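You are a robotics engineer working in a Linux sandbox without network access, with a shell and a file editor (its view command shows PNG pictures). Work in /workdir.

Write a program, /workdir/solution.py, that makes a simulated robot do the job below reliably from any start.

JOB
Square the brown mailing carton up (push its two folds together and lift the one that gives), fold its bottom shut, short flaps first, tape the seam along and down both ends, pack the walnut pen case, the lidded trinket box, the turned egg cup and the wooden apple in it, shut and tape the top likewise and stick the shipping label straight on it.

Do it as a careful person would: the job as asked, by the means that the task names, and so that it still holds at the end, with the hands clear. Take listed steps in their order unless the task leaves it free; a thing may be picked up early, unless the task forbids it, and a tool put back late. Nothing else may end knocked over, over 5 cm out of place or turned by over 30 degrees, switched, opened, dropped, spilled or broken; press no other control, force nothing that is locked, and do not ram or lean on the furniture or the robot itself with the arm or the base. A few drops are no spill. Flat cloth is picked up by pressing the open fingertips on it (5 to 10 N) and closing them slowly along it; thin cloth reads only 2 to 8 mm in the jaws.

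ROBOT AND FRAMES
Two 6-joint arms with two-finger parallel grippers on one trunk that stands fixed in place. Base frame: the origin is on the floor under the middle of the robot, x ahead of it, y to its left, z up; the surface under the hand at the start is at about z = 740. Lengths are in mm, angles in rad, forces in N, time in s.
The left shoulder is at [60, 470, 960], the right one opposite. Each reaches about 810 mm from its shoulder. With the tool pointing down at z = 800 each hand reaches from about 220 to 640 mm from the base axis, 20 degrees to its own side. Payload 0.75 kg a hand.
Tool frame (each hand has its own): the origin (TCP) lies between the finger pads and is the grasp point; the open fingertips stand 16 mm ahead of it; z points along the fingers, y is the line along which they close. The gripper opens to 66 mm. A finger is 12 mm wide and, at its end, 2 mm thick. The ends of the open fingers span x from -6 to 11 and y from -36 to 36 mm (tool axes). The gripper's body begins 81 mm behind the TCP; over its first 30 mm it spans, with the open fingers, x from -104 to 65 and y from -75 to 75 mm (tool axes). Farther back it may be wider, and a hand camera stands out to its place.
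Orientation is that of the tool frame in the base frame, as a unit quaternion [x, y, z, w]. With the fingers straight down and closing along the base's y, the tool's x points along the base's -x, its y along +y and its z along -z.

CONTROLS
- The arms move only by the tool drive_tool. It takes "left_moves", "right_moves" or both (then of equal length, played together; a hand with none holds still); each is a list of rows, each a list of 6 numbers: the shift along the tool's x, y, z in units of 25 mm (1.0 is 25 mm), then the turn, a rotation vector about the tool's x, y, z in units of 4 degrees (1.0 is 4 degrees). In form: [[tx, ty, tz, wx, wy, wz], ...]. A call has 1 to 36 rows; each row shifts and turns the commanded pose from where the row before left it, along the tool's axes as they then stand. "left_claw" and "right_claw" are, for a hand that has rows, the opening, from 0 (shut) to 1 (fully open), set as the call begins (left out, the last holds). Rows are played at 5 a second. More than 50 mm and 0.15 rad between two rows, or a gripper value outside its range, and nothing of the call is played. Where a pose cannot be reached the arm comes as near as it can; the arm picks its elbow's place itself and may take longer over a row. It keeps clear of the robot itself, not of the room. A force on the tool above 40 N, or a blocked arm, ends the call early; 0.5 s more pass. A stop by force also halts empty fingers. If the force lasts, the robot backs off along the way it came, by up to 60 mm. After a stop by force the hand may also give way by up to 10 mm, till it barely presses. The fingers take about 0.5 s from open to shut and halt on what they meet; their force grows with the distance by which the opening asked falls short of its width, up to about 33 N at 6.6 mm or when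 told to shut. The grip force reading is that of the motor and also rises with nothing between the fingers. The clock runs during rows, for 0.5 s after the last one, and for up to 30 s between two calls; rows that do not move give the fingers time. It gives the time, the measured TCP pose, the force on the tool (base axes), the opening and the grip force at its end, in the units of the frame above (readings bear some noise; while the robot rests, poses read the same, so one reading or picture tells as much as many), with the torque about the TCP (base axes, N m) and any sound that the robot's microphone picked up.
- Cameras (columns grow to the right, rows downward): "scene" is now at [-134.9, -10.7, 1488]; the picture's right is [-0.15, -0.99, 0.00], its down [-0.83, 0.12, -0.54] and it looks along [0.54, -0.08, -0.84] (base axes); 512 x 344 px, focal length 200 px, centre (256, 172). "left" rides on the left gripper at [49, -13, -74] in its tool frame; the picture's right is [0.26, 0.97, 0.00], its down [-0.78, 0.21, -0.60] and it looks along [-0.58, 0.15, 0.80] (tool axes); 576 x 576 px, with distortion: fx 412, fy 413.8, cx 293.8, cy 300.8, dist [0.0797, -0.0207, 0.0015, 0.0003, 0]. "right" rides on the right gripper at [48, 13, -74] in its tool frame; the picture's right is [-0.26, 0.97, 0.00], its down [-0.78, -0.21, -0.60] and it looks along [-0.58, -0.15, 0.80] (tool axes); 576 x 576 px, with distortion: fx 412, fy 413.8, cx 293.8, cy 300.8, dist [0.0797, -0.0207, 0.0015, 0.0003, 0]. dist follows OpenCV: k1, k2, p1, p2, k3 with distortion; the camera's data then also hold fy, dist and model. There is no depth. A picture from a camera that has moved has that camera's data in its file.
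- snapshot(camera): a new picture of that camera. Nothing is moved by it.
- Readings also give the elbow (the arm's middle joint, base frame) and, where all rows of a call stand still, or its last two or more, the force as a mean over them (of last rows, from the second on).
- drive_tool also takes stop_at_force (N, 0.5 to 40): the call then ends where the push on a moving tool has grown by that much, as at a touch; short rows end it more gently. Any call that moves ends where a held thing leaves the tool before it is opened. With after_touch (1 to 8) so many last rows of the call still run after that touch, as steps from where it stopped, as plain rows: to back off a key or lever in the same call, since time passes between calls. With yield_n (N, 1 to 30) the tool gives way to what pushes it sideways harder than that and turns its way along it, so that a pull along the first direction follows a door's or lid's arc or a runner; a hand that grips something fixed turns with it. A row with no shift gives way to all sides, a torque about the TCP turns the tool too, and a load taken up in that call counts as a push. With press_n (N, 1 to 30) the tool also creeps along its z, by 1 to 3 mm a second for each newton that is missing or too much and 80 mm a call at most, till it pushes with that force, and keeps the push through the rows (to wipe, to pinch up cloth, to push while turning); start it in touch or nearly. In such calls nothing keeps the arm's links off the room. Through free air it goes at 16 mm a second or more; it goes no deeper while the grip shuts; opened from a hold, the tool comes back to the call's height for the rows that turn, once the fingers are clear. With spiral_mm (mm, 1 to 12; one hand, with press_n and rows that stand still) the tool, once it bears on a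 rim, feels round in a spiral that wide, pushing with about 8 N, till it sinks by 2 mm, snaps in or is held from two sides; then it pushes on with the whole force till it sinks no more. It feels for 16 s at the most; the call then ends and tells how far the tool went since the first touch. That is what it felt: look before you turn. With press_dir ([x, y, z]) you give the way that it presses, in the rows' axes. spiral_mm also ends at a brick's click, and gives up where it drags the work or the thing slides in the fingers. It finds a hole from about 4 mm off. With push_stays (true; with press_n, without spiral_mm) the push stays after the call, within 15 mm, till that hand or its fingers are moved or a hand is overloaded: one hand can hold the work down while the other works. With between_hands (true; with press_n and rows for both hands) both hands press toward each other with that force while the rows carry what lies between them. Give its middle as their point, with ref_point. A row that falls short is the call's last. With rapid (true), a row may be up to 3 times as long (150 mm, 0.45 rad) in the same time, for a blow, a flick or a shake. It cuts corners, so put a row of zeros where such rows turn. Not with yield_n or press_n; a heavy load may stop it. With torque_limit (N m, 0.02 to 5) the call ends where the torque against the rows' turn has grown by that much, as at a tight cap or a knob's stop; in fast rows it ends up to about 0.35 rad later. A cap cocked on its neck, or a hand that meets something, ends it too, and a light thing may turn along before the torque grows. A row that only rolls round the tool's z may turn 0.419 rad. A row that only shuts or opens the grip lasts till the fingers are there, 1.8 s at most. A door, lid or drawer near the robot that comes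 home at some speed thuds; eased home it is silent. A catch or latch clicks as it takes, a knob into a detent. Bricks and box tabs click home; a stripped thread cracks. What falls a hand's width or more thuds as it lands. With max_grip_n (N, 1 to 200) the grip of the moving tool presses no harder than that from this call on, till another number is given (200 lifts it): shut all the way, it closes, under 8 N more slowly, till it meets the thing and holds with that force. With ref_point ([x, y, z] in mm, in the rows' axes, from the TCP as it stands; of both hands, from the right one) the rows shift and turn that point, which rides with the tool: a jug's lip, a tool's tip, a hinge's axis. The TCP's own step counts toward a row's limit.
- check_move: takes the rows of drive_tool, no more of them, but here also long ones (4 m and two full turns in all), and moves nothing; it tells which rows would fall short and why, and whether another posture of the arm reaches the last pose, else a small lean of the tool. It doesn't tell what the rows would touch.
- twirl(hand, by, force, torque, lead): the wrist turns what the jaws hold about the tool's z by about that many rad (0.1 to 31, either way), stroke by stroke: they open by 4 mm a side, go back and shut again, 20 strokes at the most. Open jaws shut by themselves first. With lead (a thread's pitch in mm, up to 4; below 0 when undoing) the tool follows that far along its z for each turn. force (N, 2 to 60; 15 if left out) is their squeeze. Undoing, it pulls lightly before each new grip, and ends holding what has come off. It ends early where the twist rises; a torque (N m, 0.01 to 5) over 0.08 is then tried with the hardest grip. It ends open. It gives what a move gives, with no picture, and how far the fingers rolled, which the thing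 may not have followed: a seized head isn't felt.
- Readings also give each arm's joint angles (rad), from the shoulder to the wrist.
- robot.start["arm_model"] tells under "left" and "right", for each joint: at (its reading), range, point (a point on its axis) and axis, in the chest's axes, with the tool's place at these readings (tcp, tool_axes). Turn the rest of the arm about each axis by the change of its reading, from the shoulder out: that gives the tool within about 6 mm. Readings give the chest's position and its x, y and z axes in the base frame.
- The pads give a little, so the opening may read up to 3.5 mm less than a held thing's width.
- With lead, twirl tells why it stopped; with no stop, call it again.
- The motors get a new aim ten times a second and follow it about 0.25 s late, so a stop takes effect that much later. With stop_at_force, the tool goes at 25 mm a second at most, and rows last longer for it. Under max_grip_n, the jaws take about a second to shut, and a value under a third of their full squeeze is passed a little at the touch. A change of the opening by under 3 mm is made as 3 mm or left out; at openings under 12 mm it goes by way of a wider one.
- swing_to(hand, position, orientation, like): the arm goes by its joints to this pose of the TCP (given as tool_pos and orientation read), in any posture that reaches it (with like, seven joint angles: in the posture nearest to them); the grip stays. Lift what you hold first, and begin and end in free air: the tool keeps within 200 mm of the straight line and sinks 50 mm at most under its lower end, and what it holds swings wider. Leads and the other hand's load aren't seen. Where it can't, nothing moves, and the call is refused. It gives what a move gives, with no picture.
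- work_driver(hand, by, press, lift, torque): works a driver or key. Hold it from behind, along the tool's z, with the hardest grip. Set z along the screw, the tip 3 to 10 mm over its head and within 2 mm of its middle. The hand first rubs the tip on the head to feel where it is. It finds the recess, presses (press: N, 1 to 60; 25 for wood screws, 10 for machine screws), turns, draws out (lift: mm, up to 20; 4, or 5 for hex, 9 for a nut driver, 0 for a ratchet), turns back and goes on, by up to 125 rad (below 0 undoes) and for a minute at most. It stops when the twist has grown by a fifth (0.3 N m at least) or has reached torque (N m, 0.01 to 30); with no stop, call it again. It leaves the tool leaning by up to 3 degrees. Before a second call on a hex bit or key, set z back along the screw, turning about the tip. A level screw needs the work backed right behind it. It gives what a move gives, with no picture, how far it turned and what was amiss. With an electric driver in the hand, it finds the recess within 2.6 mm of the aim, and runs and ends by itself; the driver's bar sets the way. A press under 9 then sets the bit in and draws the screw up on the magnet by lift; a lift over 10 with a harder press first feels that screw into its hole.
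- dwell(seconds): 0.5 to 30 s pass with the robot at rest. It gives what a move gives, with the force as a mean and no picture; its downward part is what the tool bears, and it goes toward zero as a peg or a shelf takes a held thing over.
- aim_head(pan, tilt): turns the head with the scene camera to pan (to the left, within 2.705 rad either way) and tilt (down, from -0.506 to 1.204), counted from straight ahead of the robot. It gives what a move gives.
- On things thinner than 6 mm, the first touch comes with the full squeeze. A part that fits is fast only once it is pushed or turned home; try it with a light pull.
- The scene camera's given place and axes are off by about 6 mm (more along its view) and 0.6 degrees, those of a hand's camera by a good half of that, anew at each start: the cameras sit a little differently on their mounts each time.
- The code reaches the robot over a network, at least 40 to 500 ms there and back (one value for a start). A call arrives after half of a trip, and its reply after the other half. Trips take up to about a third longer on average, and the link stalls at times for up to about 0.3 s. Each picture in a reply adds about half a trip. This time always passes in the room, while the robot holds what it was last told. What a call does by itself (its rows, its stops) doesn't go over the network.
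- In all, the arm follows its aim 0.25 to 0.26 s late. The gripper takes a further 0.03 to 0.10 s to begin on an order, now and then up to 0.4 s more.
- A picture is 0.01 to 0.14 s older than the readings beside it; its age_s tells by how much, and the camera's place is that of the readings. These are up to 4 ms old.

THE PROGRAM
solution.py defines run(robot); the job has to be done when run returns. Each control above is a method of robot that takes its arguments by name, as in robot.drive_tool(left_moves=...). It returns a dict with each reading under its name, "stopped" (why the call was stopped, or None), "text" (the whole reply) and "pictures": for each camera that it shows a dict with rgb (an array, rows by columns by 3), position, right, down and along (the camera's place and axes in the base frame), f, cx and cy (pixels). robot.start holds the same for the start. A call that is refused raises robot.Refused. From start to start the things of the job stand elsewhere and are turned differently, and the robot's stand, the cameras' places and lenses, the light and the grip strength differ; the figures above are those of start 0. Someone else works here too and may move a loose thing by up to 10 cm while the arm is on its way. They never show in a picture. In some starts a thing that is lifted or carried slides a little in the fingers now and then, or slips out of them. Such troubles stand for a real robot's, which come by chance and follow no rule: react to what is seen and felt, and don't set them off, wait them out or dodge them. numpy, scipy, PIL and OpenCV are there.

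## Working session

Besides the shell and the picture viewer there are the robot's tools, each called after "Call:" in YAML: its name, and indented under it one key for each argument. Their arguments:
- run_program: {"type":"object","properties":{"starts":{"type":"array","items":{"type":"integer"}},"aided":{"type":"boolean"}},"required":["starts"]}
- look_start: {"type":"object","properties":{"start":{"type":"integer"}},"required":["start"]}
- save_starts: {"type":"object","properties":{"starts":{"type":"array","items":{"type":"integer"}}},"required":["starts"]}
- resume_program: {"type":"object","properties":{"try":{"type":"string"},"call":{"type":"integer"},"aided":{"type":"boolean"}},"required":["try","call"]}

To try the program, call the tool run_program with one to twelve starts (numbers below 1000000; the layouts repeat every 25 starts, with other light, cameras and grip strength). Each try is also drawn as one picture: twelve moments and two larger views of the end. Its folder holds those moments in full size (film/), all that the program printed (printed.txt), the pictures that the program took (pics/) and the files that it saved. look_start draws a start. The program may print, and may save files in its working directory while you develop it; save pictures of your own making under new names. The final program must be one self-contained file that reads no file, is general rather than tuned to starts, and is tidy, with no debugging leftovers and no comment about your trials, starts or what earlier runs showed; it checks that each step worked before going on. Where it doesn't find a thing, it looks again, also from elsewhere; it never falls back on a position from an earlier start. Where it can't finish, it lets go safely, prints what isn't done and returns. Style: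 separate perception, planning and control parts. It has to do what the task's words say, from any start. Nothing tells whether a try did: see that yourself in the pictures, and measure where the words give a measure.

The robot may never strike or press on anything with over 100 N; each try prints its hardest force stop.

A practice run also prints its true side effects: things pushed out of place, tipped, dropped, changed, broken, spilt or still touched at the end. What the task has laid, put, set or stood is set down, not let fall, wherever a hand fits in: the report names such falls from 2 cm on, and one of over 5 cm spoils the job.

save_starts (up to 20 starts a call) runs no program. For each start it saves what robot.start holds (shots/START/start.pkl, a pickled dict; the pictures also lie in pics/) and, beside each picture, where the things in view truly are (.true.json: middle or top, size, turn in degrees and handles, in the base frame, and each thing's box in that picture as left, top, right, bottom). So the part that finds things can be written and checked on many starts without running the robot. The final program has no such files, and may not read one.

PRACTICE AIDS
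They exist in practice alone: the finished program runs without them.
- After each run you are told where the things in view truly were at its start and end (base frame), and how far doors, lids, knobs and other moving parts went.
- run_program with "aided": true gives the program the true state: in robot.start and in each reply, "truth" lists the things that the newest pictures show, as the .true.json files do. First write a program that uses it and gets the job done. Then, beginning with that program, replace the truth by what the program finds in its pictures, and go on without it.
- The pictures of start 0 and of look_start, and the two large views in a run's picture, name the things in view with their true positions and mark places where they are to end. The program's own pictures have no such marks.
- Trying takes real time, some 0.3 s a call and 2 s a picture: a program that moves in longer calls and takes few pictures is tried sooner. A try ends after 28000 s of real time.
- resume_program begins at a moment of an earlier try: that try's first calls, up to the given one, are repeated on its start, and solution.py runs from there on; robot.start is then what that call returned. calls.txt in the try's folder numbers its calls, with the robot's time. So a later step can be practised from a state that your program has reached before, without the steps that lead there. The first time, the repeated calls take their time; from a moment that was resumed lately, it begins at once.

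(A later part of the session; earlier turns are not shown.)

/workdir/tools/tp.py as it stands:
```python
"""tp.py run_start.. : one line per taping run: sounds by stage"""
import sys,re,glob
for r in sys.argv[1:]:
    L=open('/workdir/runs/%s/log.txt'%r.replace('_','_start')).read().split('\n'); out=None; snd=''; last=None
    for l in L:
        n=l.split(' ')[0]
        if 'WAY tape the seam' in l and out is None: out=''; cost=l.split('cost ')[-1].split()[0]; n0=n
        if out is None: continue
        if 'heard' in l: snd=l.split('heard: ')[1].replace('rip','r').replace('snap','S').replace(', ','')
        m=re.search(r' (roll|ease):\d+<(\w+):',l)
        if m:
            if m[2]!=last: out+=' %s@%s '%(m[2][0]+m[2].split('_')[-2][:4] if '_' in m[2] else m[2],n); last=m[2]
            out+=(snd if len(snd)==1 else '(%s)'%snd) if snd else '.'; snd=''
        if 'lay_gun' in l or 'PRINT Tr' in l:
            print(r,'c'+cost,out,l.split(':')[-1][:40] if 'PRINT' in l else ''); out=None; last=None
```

Call:
run_program:
  starts: [100,101,102,103,105,106,108,109,110,111,114,119]
  aided: true

```text
start 100: the program ran to its end; ended at 1557 s after 987 calls; force stops 0; side effects: none; picture: runs/083_start100/film.png
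truly, at the start (base frame, mm): brown mailing carton middle [449.0, -189.0, 742.0], turned -115.0 degrees; walnut pen case middle [636.0, -228.0, 753.0], turned 27.0 degrees; brown mailing carton inside top [409.0, -170.0, 813.0], turned -115.0 degrees; lidded trinket box middle [300.0, 0.0, 761.0], turned -50.0 degrees; turned egg cup middle [515.0, -1.0, 761.0], turned 166.0 degrees; wooden apple middle [427.0, 49.0, 760.0], turned -76.0 degrees; shipping label middle [596.0, 50.0, 815.0], turned -96.0 degrees; brown mailing carton back wall middle [390.0, -316.0, 751.0], turned to 178.0 degrees (shut 90.0, open 0.0); brown mailing carton back bottom flap middle [312.0, -280.0, 751.0], turned to 0.0 degrees (shut 90.0, open 0.0); brown mailing carton back top flap middle [468.0, -353.0, 751.0], turned to 0.0 degrees (shut 90.0, open 0.0); brown mailing carton front bottom flap middle [371.0, -153.0, 742.0], turned to 0.0 degrees (shut 90.0, open 0.0); brown mailing carton left wall middle [464.0, -157.0, 748.0], turned to 2.0 degrees (shut 90.0, open 0.0); brown mailing carton left bottom flap middle [389.0, -123.0, 748.0], turned to 0.0 degrees (shut 90.0, open 0.0); brown mailing carton front top flap middle [527.0, -226.0, 742.0], turned to 0.0 degrees (shut 90.0, open 0.0); brown mailing carton left top flap middle [539.0, -192.0, 748.0], turned to 0.0 degrees (shut 90.0, open 0.0); label feeder middle [629.0, 46.0, 777.0], turned -96.0 degrees
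truly, at the end (base frame, mm): brown mailing carton middle [439.0, -30.0, 792.0], turned -49.0 degrees; shipping label middle [413.0, -55.0, 845.0], turned -139.0 degrees
truly, parts that move: brown mailing carton back wall turns from 90 (shut) to 0 (open) degrees: 178 at the start, 45 to 178 on the way, 90.7 at the end; brown mailing carton back bottom flap turns from 90 (shut) to 0 (open) degrees: 0 at the start, -1.8 to 90.3 on the way, 90 at the end; brown mailing carton back top flap turns from 90 (shut) to 0 (open) degrees: 0 at the start, -125.8 to 90.3 on the way, 90.2 at the end; brown mailing carton front bottom flap turns from 90 (shut) to 0 (open) degrees: 0 at the start, -3 to 90.3 on the way, 90 at the end; brown mailing carton left wall turns from 90 (shut) to 0 (open) degrees: 2 at the start, 2 to 135 on the way, 89.3 at the end; brown mailing carton left bottom flap turns from 90 (shut) to 0 (open) degrees: 0 at the start, 0 to 94 on the way, 89.7 at the end; brown mailing carton front top flap turns from 90 (shut) to 0 (open) degrees: 0 at the start, -116.1 to 90.3 on the way, 90.3 at the end; brown mailing carton left top flap turns from 90 (shut) to 0 (open) degrees: 0 at the start, 0 to 94.7 on the way, 89.9 at the end
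ended at call 987

start 101: the program ran to its end; ended at 2217 s after 1106 calls; force stops 0; side effects: none; picture: runs/083_start101/film.png
truly, at the start (base frame, mm): brown mailing carton middle [393.0, -180.0, 742.0], turned -66.0 degrees; walnut pen case middle [486.0, 64.0, 753.0], turned -18.0 degrees; brown mailing carton inside top [352.0, -198.0, 813.0], turned -66.0 degrees; lidded trinket box middle [303.0, 81.0, 761.0], turned -113.0 degrees; turned egg cup middle [611.0, -52.0, 761.0], turned 85.0 degrees; wooden apple middle [428.0, 153.0, 760.0], turned -6.0 degrees; shipping label middle [649.0, 85.0, 815.0], turned -80.0 degrees; brown mailing carton back wall middle [450.0, -308.0, 751.0], turned to 178.0 degrees (shut 90.0, open 0.0); brown mailing carton back bottom flap middle [371.0, -343.0, 751.0], turned to 0.0 degrees (shut 90.0, open 0.0); brown mailing carton back top flap middle [529.0, -273.0, 751.0], turned to 0.0 degrees (shut 90.0, open 0.0); brown mailing carton front bottom flap middle [314.0, -215.0, 742.0], turned to 0.0 degrees (shut 90.0, open 0.0); brown mailing carton left top flap middle [454.0, -115.0, 748.0], turned to 0.0 degrees (shut 90.0, open 0.0); brown mailing carton left wall middle [379.0, -148.0, 748.0], turned to 2.0 degrees (shut 90.0, open 0.0); brown mailing carton left bottom flap middle [304.0, -182.0, 748.0], turned to 0.0 degrees (shut 90.0, open 0.0); brown mailing carton front top flap middle [472.0, -145.0, 742.0], turned to 0.0 degrees (shut 90.0, open 0.0); red tape gun middle [477.0, -533.0, 769.0], turned -2.0 degrees
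truly, at the end (base frame, mm): brown mailing carton middle [432.0, -26.0, 792.0], turned -48.0 degrees; shipping label middle [407.0, -52.0, 845.0], turned -138.0 degrees
truly, parts that move: brown mailing carton back wall turns from 90 (shut) to 0 (open) degrees: 178 at the start, 45 to 178 on the way, 90.1 at the end; brown mailing carton back bottom flap turns from 90 (shut) to 0 (open) degrees: 0 at the start, -0.3 to 90.3 on the way, 90.1 at the end; brown mailing carton back top flap turns from 90 (shut) to 0 (open) degrees: 0 at the start, -120.7 to 90.4 on the way, 90.2 at the end; brown mailing carton front bottom flap turns from 90 (shut) to 0 (open) degrees: 0 at the start, -0.5 to 90.3 on the way, 90 at the end; brown mailing carton left top flap turns from 90 (shut) to 0 (open) degrees: 0 at the start, 0 to 98.6 on the way, 89.9 at the end; brown mailing carton left wall turns from 90 (shut) to 0 (open) degrees: 2 at the start, 2 to 135 on the way, 89.9 at the end; brown mailing carton left bottom flap turns from 90 (shut) to 0 (open) degrees: 0 at the start, 0 to 94.9 on the way, 89.7 at the end; brown mailing carton front top flap turns from 90 (shut) to 0 (open) degrees: 0 at the start, -119.2 to 90.3 on the way, 90.2 at the end
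Trouble with the step 'make room': the apple has been moved.
failed at call 84
Trouble with the step 'pack the pen case': the pen case isn't where it seems to be.
failed at call 633
ended at call 1106

start 102: the program ran to its end; ended at 2071 s after 1330 calls; force stops 0; side effects: none; picture: runs/083_start102/film.png
truly, at the start (base frame, mm): brown mailing carton middle [427.0, -62.0, 742.0], turned -106.0 degrees; walnut pen case middle [642.0, -150.0, 753.0], turned -83.0 degrees; brown mailing carton inside top [384.0, -50.0, 813.0], turned -106.0 degrees; lidded trinket box middle [454.0, 193.0, 761.0], turned 31.0 degrees; turned egg cup middle [445.0, 114.0, 761.0], turned 172.0 degrees; wooden apple middle [282.0, 46.0, 760.0], turned -121.0 degrees; shipping label middle [599.0, 88.0, 815.0], turned -76.0 degrees; brown mailing carton left bottom flap middle [358.0, -6.0, 748.0], turned to 0.0 degrees (shut 90.0, open 0.0); brown mailing carton back bottom flap middle [305.0, -172.0, 751.0], turned to 0.0 degrees (shut 90.0, open 0.0); brown mailing carton left wall middle [437.0, -29.0, 748.0], turned to 2.0 degrees (shut 90.0, open 0.0); brown mailing carton front bottom flap middle [344.0, -38.0, 742.0], turned to 0.0 degrees (shut 90.0, open 0.0); label feeder middle [631.0, 96.0, 777.0], turned -76.0 degrees; brown mailing carton back wall middle [388.0, -197.0, 751.0], turned to 178.0 degrees (shut 90.0, open 0.0); brown mailing carton left top flap middle [516.0, -52.0, 748.0], turned to 0.0 degrees (shut 90.0, open 0.0); brown mailing carton front top flap middle [510.0, -87.0, 742.0], turned to 0.0 degrees (shut 90.0, open 0.0); brown mailing carton back top flap middle [471.0, -221.0, 751.0], turned to 0.0 degrees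 (shut 90.0, open 0.0)
truly, at the end (base frame, mm): brown mailing carton middle [434.0, -30.0, 792.0], turned -47.0 degrees; shipping label middle [407.0, -56.0, 845.0], turned -136.0 degrees; red tape gun middle [429.0, -523.0, 769.0], turned 1.0 degrees
truly, parts that move: brown mailing carton left bottom flap turns from 90 (shut) to 0 (open) degrees: 0 at the start, -0.2 to 94.3 on the way, 89.8 at the end; brown mailing carton back bottom flap turns from 90 (shut) to 0 (open) degrees: 0 at the start, -1.3 to 90.3 on the way, 90 at the end; brown mailing carton left wall turns from 90 (shut) to 0 (open) degrees: 2 at the start, 2 to 135 on the way, 89.4 at the end; brown mailing carton front bottom flap turns from 90 (shut) to 0 (open) degrees: 0 at the start, -1.7 to 90.4 on the way, 90 at the end; brown mailing carton back wall turns from 90 (shut) to 0 (open) degrees: 178 at the start, 45 to 178 on the way, 90.6 at the end; brown mailing carton left top flap turns from 90 (shut) to 0 (open) degrees: 0 at the start, 0 to 99 on the way, 89.9 at the end; brown mailing carton front top flap turns from 90 (shut) to 0 (open) degrees: 0 at the start, -118.5 to 90.3 on the way, 90.3 at the end; brown mailing carton back top flap turns from 90 (shut) to 0 (open) degrees: 0 at the start, -119.4 to 90.4 on the way, 90.2 at the end
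Trouble with the step 'pack the trinket box': a move was stopped (stopped in row 1 (right hand): the held thing left the tool; the commanded pose is now the measured one).
failed at call 676
Trouble with the step 'tape the top': the tape gun has slid in the fingers.
failed at call 948
Trouble with the step 'tape the top': a move was stopped (stopped in row 18 (right hand): the held thing left the tool; the commanded pose is now the measured one).
failed at call 1025
Trouble with the step 'tape the top': the tape gun has slid in the fingers.
failed at call 1100
ended at call 1330

start 103: the program ran to its end; ended at 1701 s after 1104 calls; force stops 0; side effects: none; picture: runs/083_start103/film.png
truly, at the start (base frame, mm): brown mailing carton middle [357.0, -112.0, 742.0], turned -61.0 degrees; walnut pen case middle [577.0, -130.0, 753.0], turned -55.0 degrees; brown mailing carton inside top [317.0, -133.0, 813.0], turned -61.0 degrees; lidded trinket box middle [305.0, 161.0, 761.0], turned 131.0 degrees; turned egg cup middle [545.0, -9.0, 761.0], turned -87.0 degrees; wooden apple middle [452.0, 149.0, 760.0], turned 133.0 degrees; shipping label middle [580.0, 135.0, 815.0], turned -84.0 degrees; brown mailing carton left bottom flap middle [267.0, -120.0, 748.0], turned to 0.0 degrees (shut 90.0, open 0.0); brown mailing carton left wall middle [340.0, -81.0, 748.0], turned to 2.0 degrees (shut 90.0, open 0.0); brown mailing carton front bottom flap middle [281.0, -153.0, 742.0], turned to 0.0 degrees (shut 90.0, open 0.0); brown mailing carton left top flap middle [412.0, -41.0, 748.0], turned to 0.0 degrees (shut 90.0, open 0.0); brown mailing carton front top flap middle [432.0, -70.0, 742.0], turned to 0.0 degrees (shut 90.0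, open 0.0); brown mailing carton back bottom flap middle [348.0, -276.0, 751.0], turned to 0.0 degrees (shut 90.0, open 0.0); brown mailing carton back wall middle [424.0, -234.0, 751.0], turned to 178.0 degrees (shut 90.0, open 0.0); label feeder middle [613.0, 138.0, 777.0], turned -84.0 degrees; brown mailing carton back top flap middle [499.0, -193.0, 751.0], turned to 0.0 degrees (shut 90.0, open 0.0)
truly, at the end (base frame, mm): brown mailing carton middle [430.0, -35.0, 792.0], turned -48.0 degrees; shipping label middle [404.0, -63.0, 845.0], turned -137.0 degrees
truly, parts that move: brown mailing carton left bottom flap turns from 90 (shut) to 0 (open) degrees: 0 at the start, 0 to 92.7 on the way, 89.7 at the end; brown mailing carton left wall turns from 90 (shut) to 0 (open) degrees: 2 at the start, 2 to 135 on the way, 90.5 at the end; brown mailing carton front bottom flap turns from 90 (shut) to 0 (open) degrees: 0 at the start, -0.9 to 90.3 on the way, 90 at the end; brown mailing carton left top flap turns from 90 (shut) to 0 (open) degrees: 0 at the start, 0 to 96.2 on the way, 89.9 at the end; brown mailing carton front top flap turns from 90 (shut) to 0 (open) degrees: 0 at the start, -116.7 to 90.3 on the way, 90.2 at the end; brown mailing carton back bottom flap turns from 90 (shut) to 0 (open) degrees: 0 at the start, -0.2 to 90.3 on the way, 90.1 at the end; brown mailing carton back wall turns from 90 (shut) to 0 (open) degrees: 178 at the start, 45 to 178 on the way, 89.5 at the end; brown mailing carton back top flap turns from 90 (shut) to 0 (open) degrees: 0 at the start, -122.9 to 90.4 on the way, 90.2 at the end
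Trouble with the step 'make room': the trinket box has been moved.
failed at call 73
ended at call 1104

start 105: the program ran to its end; ended at 3600 s after 2063 calls; force stops 0; side effects: none; picture: runs/083_start105/film.png
truly, at the start (base frame, mm): brown mailing carton middle [401.0, -196.0, 742.0], turned -92.0 degrees; walnut pen case middle [604.0, -166.0, 753.0], turned 149.0 degrees; brown mailing carton inside top [356.0, -195.0, 813.0], turned -92.0 degrees; lidded trinket box middle [313.0, 18.0, 761.0], turned -132.0 degrees; turned egg cup middle [569.0, 111.0, 761.0], turned -31.0 degrees; wooden apple middle [409.0, 2.0, 760.0], turned -87.0 degrees; shipping label middle [560.0, 2.0, 815.0], turned -90.0 degrees; brown mailing carton left bottom flap middle [319.0, -158.0, 748.0], turned to 0.0 degrees (shut 90.0, open 0.0); brown mailing carton front bottom flap middle [314.0, -193.0, 742.0], turned to 0.0 degrees (shut 90.0, open 0.0); brown mailing carton left wall middle [402.0, -161.0, 748.0], turned to 2.0 degrees (shut 90.0, open 0.0); label feeder middle [593.0, 3.0, 777.0], turned -90.0 degrees; brown mailing carton back bottom flap middle [310.0, -333.0, 751.0], turned to 0.0 degrees (shut 90.0, open 0.0); brown mailing carton back wall middle [396.0, -336.0, 751.0], turned to 178.0 degrees (shut 90.0, open 0.0); brown mailing carton left top flap middle [484.0, -163.0, 748.0], turned to 0.0 degrees (shut 90.0, open 0.0); brown mailing carton front top flap middle [487.0, -198.0, 742.0], turned to 0.0 degrees (shut 90.0, open 0.0); brown mailing carton back top flap middle [483.0, -338.0, 751.0], turned to 0.0 degrees (shut 90.0, open 0.0)
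truly, at the end (base frame, mm): brown mailing carton middle [432.0, -24.0, 792.0], turned -47.0 degrees; shipping label middle [402.0, -54.0, 845.0], turned -136.0 degrees; red tape gun middle [386.0, -585.0, 769.0], turned 11.0 degrees
truly, parts that move: brown mailing carton left bottom flap turns from 90 (shut) to 0 (open) degrees: 0 at the start, 0 to 93.4 on the way, 89.7 at the end; brown mailing carton front bottom flap turns from 90 (shut) to 0 (open) degrees: 0 at the start, 0 to 90.3 on the way, 90 at the end; brown mailing carton left wall turns from 90 (shut) to 0 (open) degrees: 2 at the start, 2 to 135 on the way, 90.3 at the end; brown mailing carton back bottom flap turns from 90 (shut) to 0 (open) degrees: 0 at the start, 0 to 90.3 on the way, 90 at the end; brown mailing carton back wall turns from 90 (shut) to 0 (open) degrees: 178 at the start, 45 to 178 on the way, 89.7 at the end; brown mailing carton left top flap turns from 90 (shut) to 0 (open) degrees: 0 at the start, 0 to 94.6 on the way, 89.8 at the end; brown mailing carton front top flap turns from 90 (shut) to 0 (open) degrees: 0 at the start, -105.8 to 90.3 on the way, 90.2 at the end; brown mailing carton back top flap turns from 90 (shut) to 0 (open) degrees: 0 at the start, -123 to 90.3 on the way, 90.1 at the end
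Trouble with the step 'tape the top': the tape has torn.
failed at call 1014
Trouble with the step 'tape the top': the tape has torn.
failed at call 1156
Trouble with the step 'tape the top': the tape has torn.
failed at call 1299
Trouble with the step 'tape the top': the tape has torn.
failed at call 1431
Trouble with the step 'tape the top': the tape has torn.
failed at call 1565
Trouble with the step 'tape the top': the tape has torn.
failed at call 1712
Trouble with the step 'tape the top': the tape has torn.
failed at call 1852
ended at call 2063

start 106: the program ran to its end; ended at 1905 s after 1022 calls; force stops 0; side effects: none; picture: runs/083_start106/film.png
truly, at the start (base frame, mm): brown mailing carton middle [405.0, -150.0, 742.0], turned -90.0 degrees; walnut pen case middle [634.0, -157.0, 753.0], turned -132.0 degrees; brown mailing carton inside top [360.0, -150.0, 813.0], turned -90.0 degrees; lidded trinket box middle [290.0, 33.0, 761.0], turned 28.0 degrees; turned egg cup middle [325.0, 128.0, 761.0], turned 39.0 degrees; wooden apple middle [458.0, 154.0, 760.0], turned 101.0 degrees; shipping label middle [598.0, 80.0, 815.0], turned -90.0 degrees; brown mailing carton front bottom flap middle [319.0, -150.0, 742.0], turned to 0.0 degrees (shut 90.0, open 0.0); brown mailing carton left wall middle [405.0, -115.0, 748.0], turned to 2.0 degrees (shut 90.0, open 0.0); brown mailing carton back wall middle [405.0, -290.0, 751.0], turned to 178.0 degrees (shut 90.0, open 0.0); brown mailing carton left bottom flap middle [323.0, -115.0, 748.0], turned to 0.0 degrees (shut 90.0, open 0.0); brown mailing carton back bottom flap middle [319.0, -290.0, 751.0], turned to 0.0 degrees (shut 90.0, open 0.0); brown mailing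 carton front top flap middle [491.0, -150.0, 742.0], turned to 0.0 degrees (shut 90.0, open 0.0); brown mailing carton left top flap middle [487.0, -115.0, 748.0], turned to 0.0 degrees (shut 90.0, open 0.0); brown mailing carton back top flap middle [491.0, -290.0, 751.0], turned to 0.0 degrees (shut 90.0, open 0.0); label feeder middle [631.0, 80.0, 777.0], turned -90.0 degrees
truly, at the end (base frame, mm): brown mailing carton middle [438.0, -24.0, 792.0], turned -48.0 degrees; shipping label middle [411.0, -49.0, 845.0], turned -138.0 degrees; red tape gun middle [436.0, -531.0, 769.0], turned 8.0 degrees
truly, parts that move: brown mailing carton front bottom flap turns from 90 (shut) to 0 (open) degrees: 0 at the start, -3 to 90.3 on the way, 90 at the end; brown mailing carton left wall turns from 90 (shut) to 0 (open) degrees: 2 at the start, 2 to 135 on the way, 89.7 at the end; brown mailing carton back wall turns from 90 (shut) to 0 (open) degrees: 178 at the start, 45 to 178 on the way, 90.3 at the end; brown mailing carton left bottom flap turns from 90 (shut) to 0 (open) degrees: 0 at the start, -0.3 to 92.6 on the way, 89.7 at the end; brown mailing carton back bottom flap turns from 90 (shut) to 0 (open) degrees: 0 at the start, -1.5 to 90.3 on the way, 90.1 at the end; brown mailing carton front top flap turns from 90 (shut) to 0 (open) degrees: 0 at the start, -115.7 to 90.3 on the way, 90.2 at the end; brown mailing carton left top flap turns from 90 (shut) to 0 (open) degrees: 0 at the start, 0 to 95.3 on the way, 89.9 at the end; brown mailing carton back top flap turns from 90 (shut) to 0 (open) degrees: 0 at the start, -122.7 to 90.3 on the way, 90.2 at the end
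ended at call 1022

start 108: the program ran to its end; ended at 1712 s after 958 calls; force stops 0; side effects: none; picture: runs/083_start108/film.png
truly, at the start (base frame, mm): brown mailing carton middle [381.0, -166.0, 742.0], turned -73.0 degrees; walnut pen case middle [608.0, -129.0, 753.0], turned -177.0 degrees; brown mailing carton inside top [338.0, -179.0, 813.0], turned -73.0 degrees; lidded trinket box middle [348.0, 94.0, 761.0], turned 77.0 degrees; turned egg cup middle [297.0, 12.0, 761.0], turned -122.0 degrees; wooden apple middle [465.0, 20.0, 760.0], turned 117.0 degrees; shipping label middle [610.0, 31.0, 815.0], turned -84.0 degrees; brown mailing carton left wall middle [371.0, -132.0, 748.0], turned to 2.0 degrees (shut 90.0, open 0.0); brown mailing carton left top flap middle [450.0, -109.0, 748.0], turned to 0.0 degrees (shut 90.0, open 0.0); brown mailing carton left bottom flap middle [292.0, -156.0, 748.0], turned to 0.0 degrees (shut 90.0, open 0.0); brown mailing carton front bottom flap middle [298.0, -191.0, 742.0], turned to 0.0 degrees (shut 90.0, open 0.0); brown mailing carton front top flap middle [464.0, -141.0, 742.0], turned to 0.0 degrees (shut 90.0, open 0.0); brown mailing carton back bottom flap middle [338.0, -325.0, 751.0], turned to 0.0 degrees (shut 90.0, open 0.0); label feeder middle [643.0, 34.0, 777.0], turned -84.0 degrees; brown mailing carton back wall middle [421.0, -300.0, 751.0], turned to 178.0 degrees (shut 90.0, open 0.0); brown mailing carton back top flap middle [504.0, -275.0, 751.0], turned to 0.0 degrees (shut 90.0, open 0.0)
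truly, at the end (base frame, mm): brown mailing carton middle [431.0, -36.0, 792.0], turned -48.0 degrees; shipping label middle [401.0, -68.0, 845.0], turned -139.0 degrees; red tape gun middle [431.0, -501.0, 769.0], turned 13.0 degrees
truly, parts that move: brown mailing carton left wall turns from 90 (shut) to 0 (open) degrees: 2 at the start, 2 to 135 on the way, 90 at the end; brown mailing carton left top flap turns from 90 (shut) to 0 (open) degrees: 0 at the start, 0 to 98.7 on the way, 89.9 at the end; brown mailing carton left bottom flap turns from 90 (shut) to 0 (open) degrees: 0 at the start, 0 to 93.2 on the way, 89.7 at the end; brown mailing carton front bottom flap turns from 90 (shut) to 0 (open) degrees: 0 at the start, 0 to 90.3 on the way, 90 at the end; brown mailing carton front top flap turns from 90 (shut) to 0 (open) degrees: 0 at the start, -114.5 to 90.3 on the way, 90.2 at the end; brown mailing carton back bottom flap turns from 90 (shut) to 0 (open) degrees: 0 at the start, 0 to 90.3 on the way, 90 at the end; brown mailing carton back wall turns from 90 (shut) to 0 (open) degrees: 178 at the start, 45 to 178 on the way, 90 at the end; brown mailing carton back top flap turns from 90 (shut) to 0 (open) degrees: 0 at the start, -124.5 to 90.3 on the way, 90.2 at the end
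ended at call 958

start 109: the program ran to its end; ended at 1898 s after 970 calls; force stops 0; side effects: none; picture: runs/083_start109/film.png
truly, at the start (base frame, mm): brown mailing carton middle [353.0, -177.0, 742.0], turned -95.0 degrees; walnut pen case middle [643.0, -124.0, 753.0], turned -120.0 degrees; brown mailing carton inside top [308.0, -173.0, 813.0], turned -95.0 degrees; lidded trinket box middle [434.0, 142.0, 761.0], turned -147.0 degrees; turned egg cup middle [303.0, 91.0, 761.0], turned 168.0 degrees; wooden apple middle [388.0, 54.0, 760.0], turned 106.0 degrees; shipping label middle [638.0, 90.0, 815.0], turned -68.0 degrees; brown mailing carton back top flap middle [426.0, -324.0, 751.0], turned to 0.0 degrees (shut 90.0, open 0.0); brown mailing carton front top flap middle [439.0, -185.0, 742.0], turned to 0.0 degrees (shut 90.0, open 0.0); brown mailing carton back wall middle [340.0, -316.0, 751.0], turned to 178.0 degrees (shut 90.0, open 0.0); brown mailing carton left top flap middle [438.0, -150.0, 748.0], turned to 0.0 degrees (shut 90.0, open 0.0); brown mailing carton left wall middle [356.0, -142.0, 748.0], turned to 2.0 degrees (shut 90.0, open 0.0); brown mailing carton back bottom flap middle [254.0, -309.0, 751.0], turned to 0.0 degrees (shut 90.0, open 0.0); brown mailing carton front bottom flap middle [267.0, -169.0, 742.0], turned to 0.0 degrees (shut 90.0, open 0.0); brown mailing carton left bottom flap middle [274.0, -135.0, 748.0], turned to 0.0 degrees (shut 90.0, open 0.0); red tape gun middle [490.0, -521.0, 769.0], turned 19.0 degrees
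truly, at the end (base frame, mm): brown mailing carton middle [443.0, -32.0, 792.0], turned -47.0 degrees; shipping label middle [417.0, -60.0, 845.0], turned -136.0 degrees
truly, parts that move: brown mailing carton back top flap turns from 90 (shut) to 0 (open) degrees: 0 at the start, -125.1 to 90.3 on the way, 90.2 at the end; brown mailing carton front top flap turns from 90 (shut) to 0 (open) degrees: 0 at the start, -115.4 to 90.3 on the way, 90.3 at the end; brown mailing carton back wall turns from 90 (shut) to 0 (open) degrees: 178 at the start, 45 to 178 on the way, 89.8 at the end; brown mailing carton left top flap turns from 90 (shut) to 0 (open) degrees: 0 at the start, 0 to 104.9 on the way, 89.9 at the end; brown mailing carton left wall turns from 90 (shut) to 0 (open) degrees: 2 at the start, 2 to 135 on the way, 90.2 at the end; brown mailing carton back bottom flap turns from 90 (shut) to 0 (open) degrees: 0 at the start, -1.6 to 90.3 on the way, 90.1 at the end; brown mailing carton front bottom flap turns from 90 (shut) to 0 (open) degrees: 0 at the start, -3.7 to 90.3 on the way, 90 at the end; brown mailing carton left bottom flap turns from 90 (shut) to 0 (open) degrees: 0 at the start, 0 to 95 on the way, 89.7 at the end
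ended at call 970

start 110: the program ran to its end; ended at 2360 s after 1474 calls; force stops 1, the hardest at 40 N; side effects: none; picture: runs/083_start110/film.png
truly, at the start (base frame, mm): brown mailing carton middle [373.0, -149.0, 742.0], turned -80.0 degrees; walnut pen case middle [657.0, -160.0, 753.0], turned -100.0 degrees; brown mailing carton inside top [329.0, -156.0, 813.0], turned -80.0 degrees; lidded trinket box middle [325.0, 135.0, 761.0], turned -115.0 degrees; turned egg cup middle [635.0, 125.0, 761.0], turned -127.0 degrees; wooden apple middle [493.0, 60.0, 760.0], turned 128.0 degrees; shipping label middle [589.0, 12.0, 815.0], turned -98.0 degrees; brown mailing carton left bottom flap middle [286.0, -128.0, 748.0], turned to 0.0 degrees (shut 90.0, open 0.0); brown mailing carton front bottom flap middle [288.0, -163.0, 742.0], turned to 0.0 degrees (shut 90.0, open 0.0); brown mailing carton left wall middle [368.0, -114.0, 748.0], turned to 2.0 degrees (shut 90.0, open 0.0); brown mailing carton back bottom flap middle [312.0, -301.0, 751.0], turned to 0.0 degrees (shut 90.0, open 0.0); brown mailing carton left top flap middle [449.0, -100.0, 748.0], turned to 0.0 degrees (shut 90.0, open 0.0); brown mailing carton back wall middle [397.0, -287.0, 751.0], turned to 178.0 degrees (shut 90.0, open 0.0); brown mailing carton front top flap middle [459.0, -134.0, 742.0], turned to 0.0 degrees (shut 90.0, open 0.0); brown mailing carton back top flap middle [482.0, -272.0, 751.0], turned to 0.0 degrees (shut 90.0, open 0.0)
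truly, at the end (base frame, mm): brown mailing carton middle [341.0, -129.0, 792.0], turned 137.0 degrees; shipping label middle [368.0, -101.0, 845.0], turned -132.0 degrees; red tape gun middle [463.0, -483.0, 769.0], turned 19.0 degrees
truly, parts that move: brown mailing carton left bottom flap turns from 90 (shut) to 0 (open) degrees: 0 at the start, 0 to 93.5 on the way, 89.7 at the end; brown mailing carton front bottom flap turns from 90 (shut) to 0 (open) degrees: 0 at the start, -1.5 to 90.3 on the way, 90 at the end; brown mailing carton left wall turns from 90 (shut) to 0 (open) degrees: 2 at the start, 2 to 135 on the way, 89.7 at the end; brown mailing carton back bottom flap turns from 90 (shut) to 0 (open) degrees: 0 at the start, -0.2 to 90.3 on the way, 90 at the end; brown mailing carton left top flap turns from 90 (shut) to 0 (open) degrees: 0 at the start, 0 to 93.3 on the way, 89.8 at the end; brown mailing carton back wall turns from 90 (shut) to 0 (open) degrees: 178 at the start, 45 to 178 on the way, 90.3 at the end; brown mailing carton front top flap turns from 90 (shut) to 0 (open) degrees: 0 at the start, -117.1 to 90.3 on the way, 90.1 at the end; brown mailing carton back top flap turns from 90 (shut) to 0 (open) degrees: 0 at the start, -120.8 to 90.3 on the way, 90.1 at the end
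Trouble with the step 'make room': a move was stopped (stopped in row 3 (right hand): the held thing left the tool; the commanded pose is now the measured one).
failed at call 124
Trouble with the step 'tape the bottom': a move was stopped (stopped in row 22 (right hand): the held thing left the tool; the commanded pose is now the measured one).
failed at call 432
Trouble with the step 'tape the top': a move was stopped (stopped in row 7 (left hand): the force on the tool passed its limit at 40 N (the readings are from after the stop); the commanded pose is now the measured one).
failed at call 951
Trouble with the step 'tape the top': the tape isn't on all of the seam.
failed at call 1117
Trouble with the step 'tape the top': the tape gun has slid in the fingers.
failed at call 1240
ended at call 1474

start 111: the program ran to its end; ended at 1737 s after 963 calls; force stops 0; side effects: none; picture: runs/083_start111/film.png
truly, at the start (base frame, mm): walnut pen case middle [630.0, -247.0, 753.0], turned -169.0 degrees; brown mailing carton inside top [368.0, -306.0, 813.0], turned -71.0 degrees; lidded trinket box middle [427.0, -101.0, 761.0], turned -133.0 degrees; turned egg cup middle [299.0, -24.0, 761.0], turned 43.0 degrees; wooden apple middle [432.0, 25.0, 760.0], turned -91.0 degrees; shipping label middle [574.0, -9.0, 815.0], turned -86.0 degrees; brown mailing carton back bottom flap middle [375.0, -452.0, 751.0], turned to 0.0 degrees (shut 90.0, open 0.0); brown mailing carton back wall middle [457.0, -423.0, 751.0], turned to 178.0 degrees (shut 90.0, open 0.0); brown mailing carton front bottom flap middle [329.0, -320.0, 742.0], turned to 0.0 degrees (shut 90.0, open 0.0); brown mailing carton back top flap middle [538.0,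 -395.0, 751.0], turned to 0.0 degrees (shut 90.0, open 0.0); brown mailing carton left bottom flap middle [321.0, -286.0, 748.0], turned to 0.0 degrees (shut 90.0, open 0.0); brown mailing carton left wall middle [398.0, -258.0, 748.0], turned to 2.0 degrees (shut 90.0, open 0.0); label feeder middle [607.0, -6.0, 777.0], turned -86.0 degrees; brown mailing carton left top flap middle [476.0, -231.0, 748.0], turned to 0.0 degrees (shut 90.0, open 0.0); red tape gun middle [482.0, -658.0, 769.0], turned 11.0 degrees; brown mailing carton front top flap middle [492.0, -263.0, 742.0], turned to 0.0 degrees (shut 90.0, open 0.0)
truly, at the end (base frame, mm): brown mailing carton middle [443.0, -33.0, 792.0], turned -48.0 degrees; shipping label middle [415.0, -59.0, 845.0], turned -138.0 degrees
truly, parts that move: brown mailing carton back bottom flap turns from 90 (shut) to 0 (open) degrees: 0 at the start, -1.1 to 90.3 on the way, 90.1 at the end; brown mailing carton back wall turns from 90 (shut) to 0 (open) degrees: 178 at the start, 45 to 178 on the way, 89.9 at the end; brown mailing carton front bottom flap turns from 90 (shut) to 0 (open) degrees: 0 at the start, -1.4 to 90.3 on the way, 90 at the end; brown mailing carton back top flap turns from 90 (shut) to 0 (open) degrees: 0 at the start, -119.7 to 90.4 on the way, 90.2 at the end; brown mailing carton left bottom flap turns from 90 (shut) to 0 (open) degrees: 0 at the start, 0 to 94.7 on the way, 89.7 at the end; brown mailing carton left wall turns from 90 (shut) to 0 (open) degrees: 2 at the start, 2 to 135 on the way, 90.1 at the end; brown mailing carton left top flap turns from 90 (shut) to 0 (open) degrees: 0 at the start, 0 to 101.8 on the way, 89.9 at the end; brown mailing carton front top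 flap turns from 90 (shut) to 0 (open) degrees: 0 at the start, -105.6 to 90.3 on the way, 90.2 at the end
ended at call 963

start 114: the program ran to its end; ended at 1653 s after 1011 calls; force stops 0; side effects: none; picture: runs/083_start114/film.png
truly, at the start (base frame, mm): brown mailing carton middle [407.0, -147.0, 742.0], turned -93.0 degrees; walnut pen case middle [646.0, -175.0, 753.0], turned -80.0 degrees; brown mailing carton inside top [362.0, -144.0, 813.0], turned -93.0 degrees; lidded trinket box middle [582.0, -11.0, 761.0], turned -37.0 degrees; turned egg cup middle [354.0, 25.0, 761.0], turned -161.0 degrees; wooden apple middle [545.0, 83.0, 760.0], turned -143.0 degrees; shipping label middle [666.0, 105.0, 815.0], turned -94.0 degrees; brown mailing carton left bottom flap middle [327.0, -107.0, 748.0], turned to 0.0 degrees (shut 90.0, open 0.0); brown mailing carton front bottom flap middle [321.0, -142.0, 742.0], turned to 0.0 degrees (shut 90.0, open 0.0); brown mailing carton back bottom flap middle [312.0, -281.0, 751.0], turned to 0.0 degrees (shut 90.0, open 0.0); brown mailing carton left wall middle [409.0, -112.0, 748.0], turned to 2.0 degrees (shut 90.0, open 0.0); brown mailing carton back wall middle [398.0, -286.0, 751.0], turned to 178.0 degrees (shut 90.0, open 0.0); brown mailing carton left top flap middle [491.0, -117.0, 748.0], turned to 0.0 degrees (shut 90.0, open 0.0); brown mailing carton front top flap middle [493.0, -152.0, 742.0], turned to 0.0 degrees (shut 90.0, open 0.0); brown mailing carton back top flap middle [485.0, -292.0, 751.0], turned to 0.0 degrees (shut 90.0, open 0.0)
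truly, at the end (base frame, mm): brown mailing carton middle [433.0, -38.0, 792.0], turned -48.0 degrees; shipping label middle [403.0, -66.0, 845.0], turned -138.0 degrees
truly, parts that move: brown mailing carton left bottom flap turns from 90 (shut) to 0 (open) degrees: 0 at the start, 0 to 92.7 on the way, 89.7 at the end; brown mailing carton front bottom flap turns from 90 (shut) to 0 (open) degrees: 0 at the start, -1.6 to 90.4 on the way, 90 at the end; brown mailing carton back bottom flap turns from 90 (shut) to 0 (open) degrees: 0 at the start, -0.7 to 90.3 on the way, 90 at the end; brown mailing carton left wall turns from 90 (shut) to 0 (open) degrees: 2 at the start, 2 to 135 on the way, 89.8 at the end; brown mailing carton back wall turns from 90 (shut) to 0 (open) degrees: 178 at the start, 45 to 178 on the way, 90.2 at the end; brown mailing carton left top flap turns from 90 (shut) to 0 (open) degrees: 0 at the start, 0 to 95.3 on the way, 89.9 at the end; brown mailing carton front top flap turns from 90 (shut) to 0 (open) degrees: 0 at the start, -118.9 to 90.3 on the way, 90.3 at the end; brown mailing carton back top flap turns from 90 (shut) to 0 (open) degrees: 0 at the start, -120.9 to 90.4 on the way, 90.2 at the end
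ended at call 1011

start 119: the program ran to its end; ended at 1778 s after 1165 calls; force stops 0; side effects: none; picture: runs/083_start119/film.png
truly, at the start (base frame, mm): brown mailing carton middle [468.0, -26.0, 742.0], turned -82.0 degrees; walnut pen case middle [675.0, -151.0, 753.0], turned -90.0 degrees; brown mailing carton inside top [424.0, -32.0, 813.0], turned -82.0 degrees; lidded trinket box middle [318.0, 168.0, 761.0], turned 63.0 degrees; turned egg cup middle [423.0, 127.0, 761.0], turned -4.0 degrees; wooden apple middle [432.0, 204.0, 760.0], turned -64.0 degrees; shipping label middle [649.0, 173.0, 815.0], turned -88.0 degrees; brown mailing carton back bottom flap middle [401.0, -177.0, 751.0], turned to 0.0 degrees (shut 90.0, open 0.0); brown mailing carton front bottom flap middle [383.0, -38.0, 742.0], turned to 0.0 degrees (shut 90.0, open 0.0); brown mailing carton left bottom flap middle [382.0, -3.0, 748.0], turned to 0.0 degrees (shut 90.0, open 0.0); brown mailing carton back wall middle [487.0, -165.0, 751.0], turned to 178.0 degrees (shut 90.0, open 0.0); brown mailing carton left wall middle [464.0, 8.0, 748.0], turned to 2.0 degrees (shut 90.0, open 0.0); brown mailing carton back top flap middle [573.0, -154.0, 751.0], turned to 0.0 degrees (shut 90.0, open 0.0); brown mailing carton front top flap middle [554.0, -15.0, 742.0], turned to 0.0 degrees (shut 90.0, open 0.0); brown mailing carton left top flap middle [545.0, 19.0, 748.0], turned to 0.0 degrees (shut 90.0, open 0.0); red tape gun middle [474.0, -378.0, 769.0], turned 14.0 degrees
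truly, at the end (base frame, mm): brown mailing carton middle [441.0, -31.0, 792.0], turned -47.0 degrees; shipping label middle [416.0, -60.0, 845.0], turned -136.0 degrees
truly, parts that move: brown mailing carton back bottom flap turns from 90 (shut) to 0 (open) degrees: 0 at the start, 0 to 90.3 on the way, 90.1 at the end; brown mailing carton front bottom flap turns from 90 (shut) to 0 (open) degrees: 0 at the start, 0 to 90.3 on the way, 90 at the end; brown mailing carton left bottom flap turns from 90 (shut) to 0 (open) degrees: 0 at the start, -0.2 to 94.6 on the way, 89.7 at the end; brown mailing carton back wall turns from 90 (shut) to 0 (open) degrees: 178 at the start, 45 to 178 on the way, 89.2 at the end; brown mailing carton left wall turns from 90 (shut) to 0 (open) degrees: 2 at the start, 2 to 135 on the way, 90.8 at the end; brown mailing carton back top flap turns from 90 (shut) to 0 (open) degrees: 0 at the start, -122.1 to 90.4 on the way, 90.2 at the end; brown mailing carton front top flap turns from 90 (shut) to 0 (open) degrees: 0 at the start, -115.5 to 90.3 on the way, 90.3 at the end; brown mailing carton left top flap turns from 90 (shut) to 0 (open) degrees: 0 at the start, 0 to 101.8 on the way, 89.9 at the end
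ended at call 1165
```

```bash
cd /workdir && ls && python3 tools/tp.py 083_105 | tail -80
```

```text
__pycache__
ex
pics
runs
shots
solution.py
src
start0
tmp
tools
083_105 c0  ufar@417 ...r..r. ofar@425 r.......r aalon@438 ...rrrrr onear@446 ..... dnear@451 rr..r. cut@457 .S 
083_105 c36  ufar@934 ....r.r. ofar@942 rr....... aalon@956 ....(Sr).rr onear@964 ....r dnear@969 r...r. cut@975 ..S 
083_105 c36  ufar@1075 ....r.r. ofar@1083 r.......r aalon@1096 .....(Sr)rr onear@1104 ..... dnear@1109 rr.r.. cut@1115 .S 
083_105 c36  ufar@1220 ...r..r. ofar@1228 r........ aalon@1241 r..r.(Sr)rr onear@1249 ..... dnear@1254 rr..r. cut@1260 ..S 
083_105 c36  ufar@1358 ...r..r. ofar@1366 r........ aalon@1379 r...(Sr)rrr onear@1387 ..... dnear@1392 rr..r. cut@1398 .S 
083_105 c36  ufar@1490 ...r..r. ofar@1498 rr....... aalon@1511 r...(Sr)rrr onear@1519 ..... dnear@1524 rr..r. cut@1530 .S 
083_105 c36  ufar@1628 ...r..r. ofar@1636 r........ aalon@1651 r...(Sr)rrr onear@1659 ..... dnear@1664 rr.r.. cut@1670 ..S 
083_105 c36  ufar@1776 ....r.r. ofar@1784 r........ aalon@1797 r....(Sr)rr onear@1805 ....r dnear@1810 .r..r. cut@1816 .S 
083_105 c36  ufar@1919 ...(rSr)..(Sr)r ofar@1927 r......r. aalon@1940 .r.rrrrr onear@1948 r....r dnear@1954 r..r.(Sr) cut@1960 ..S 
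```

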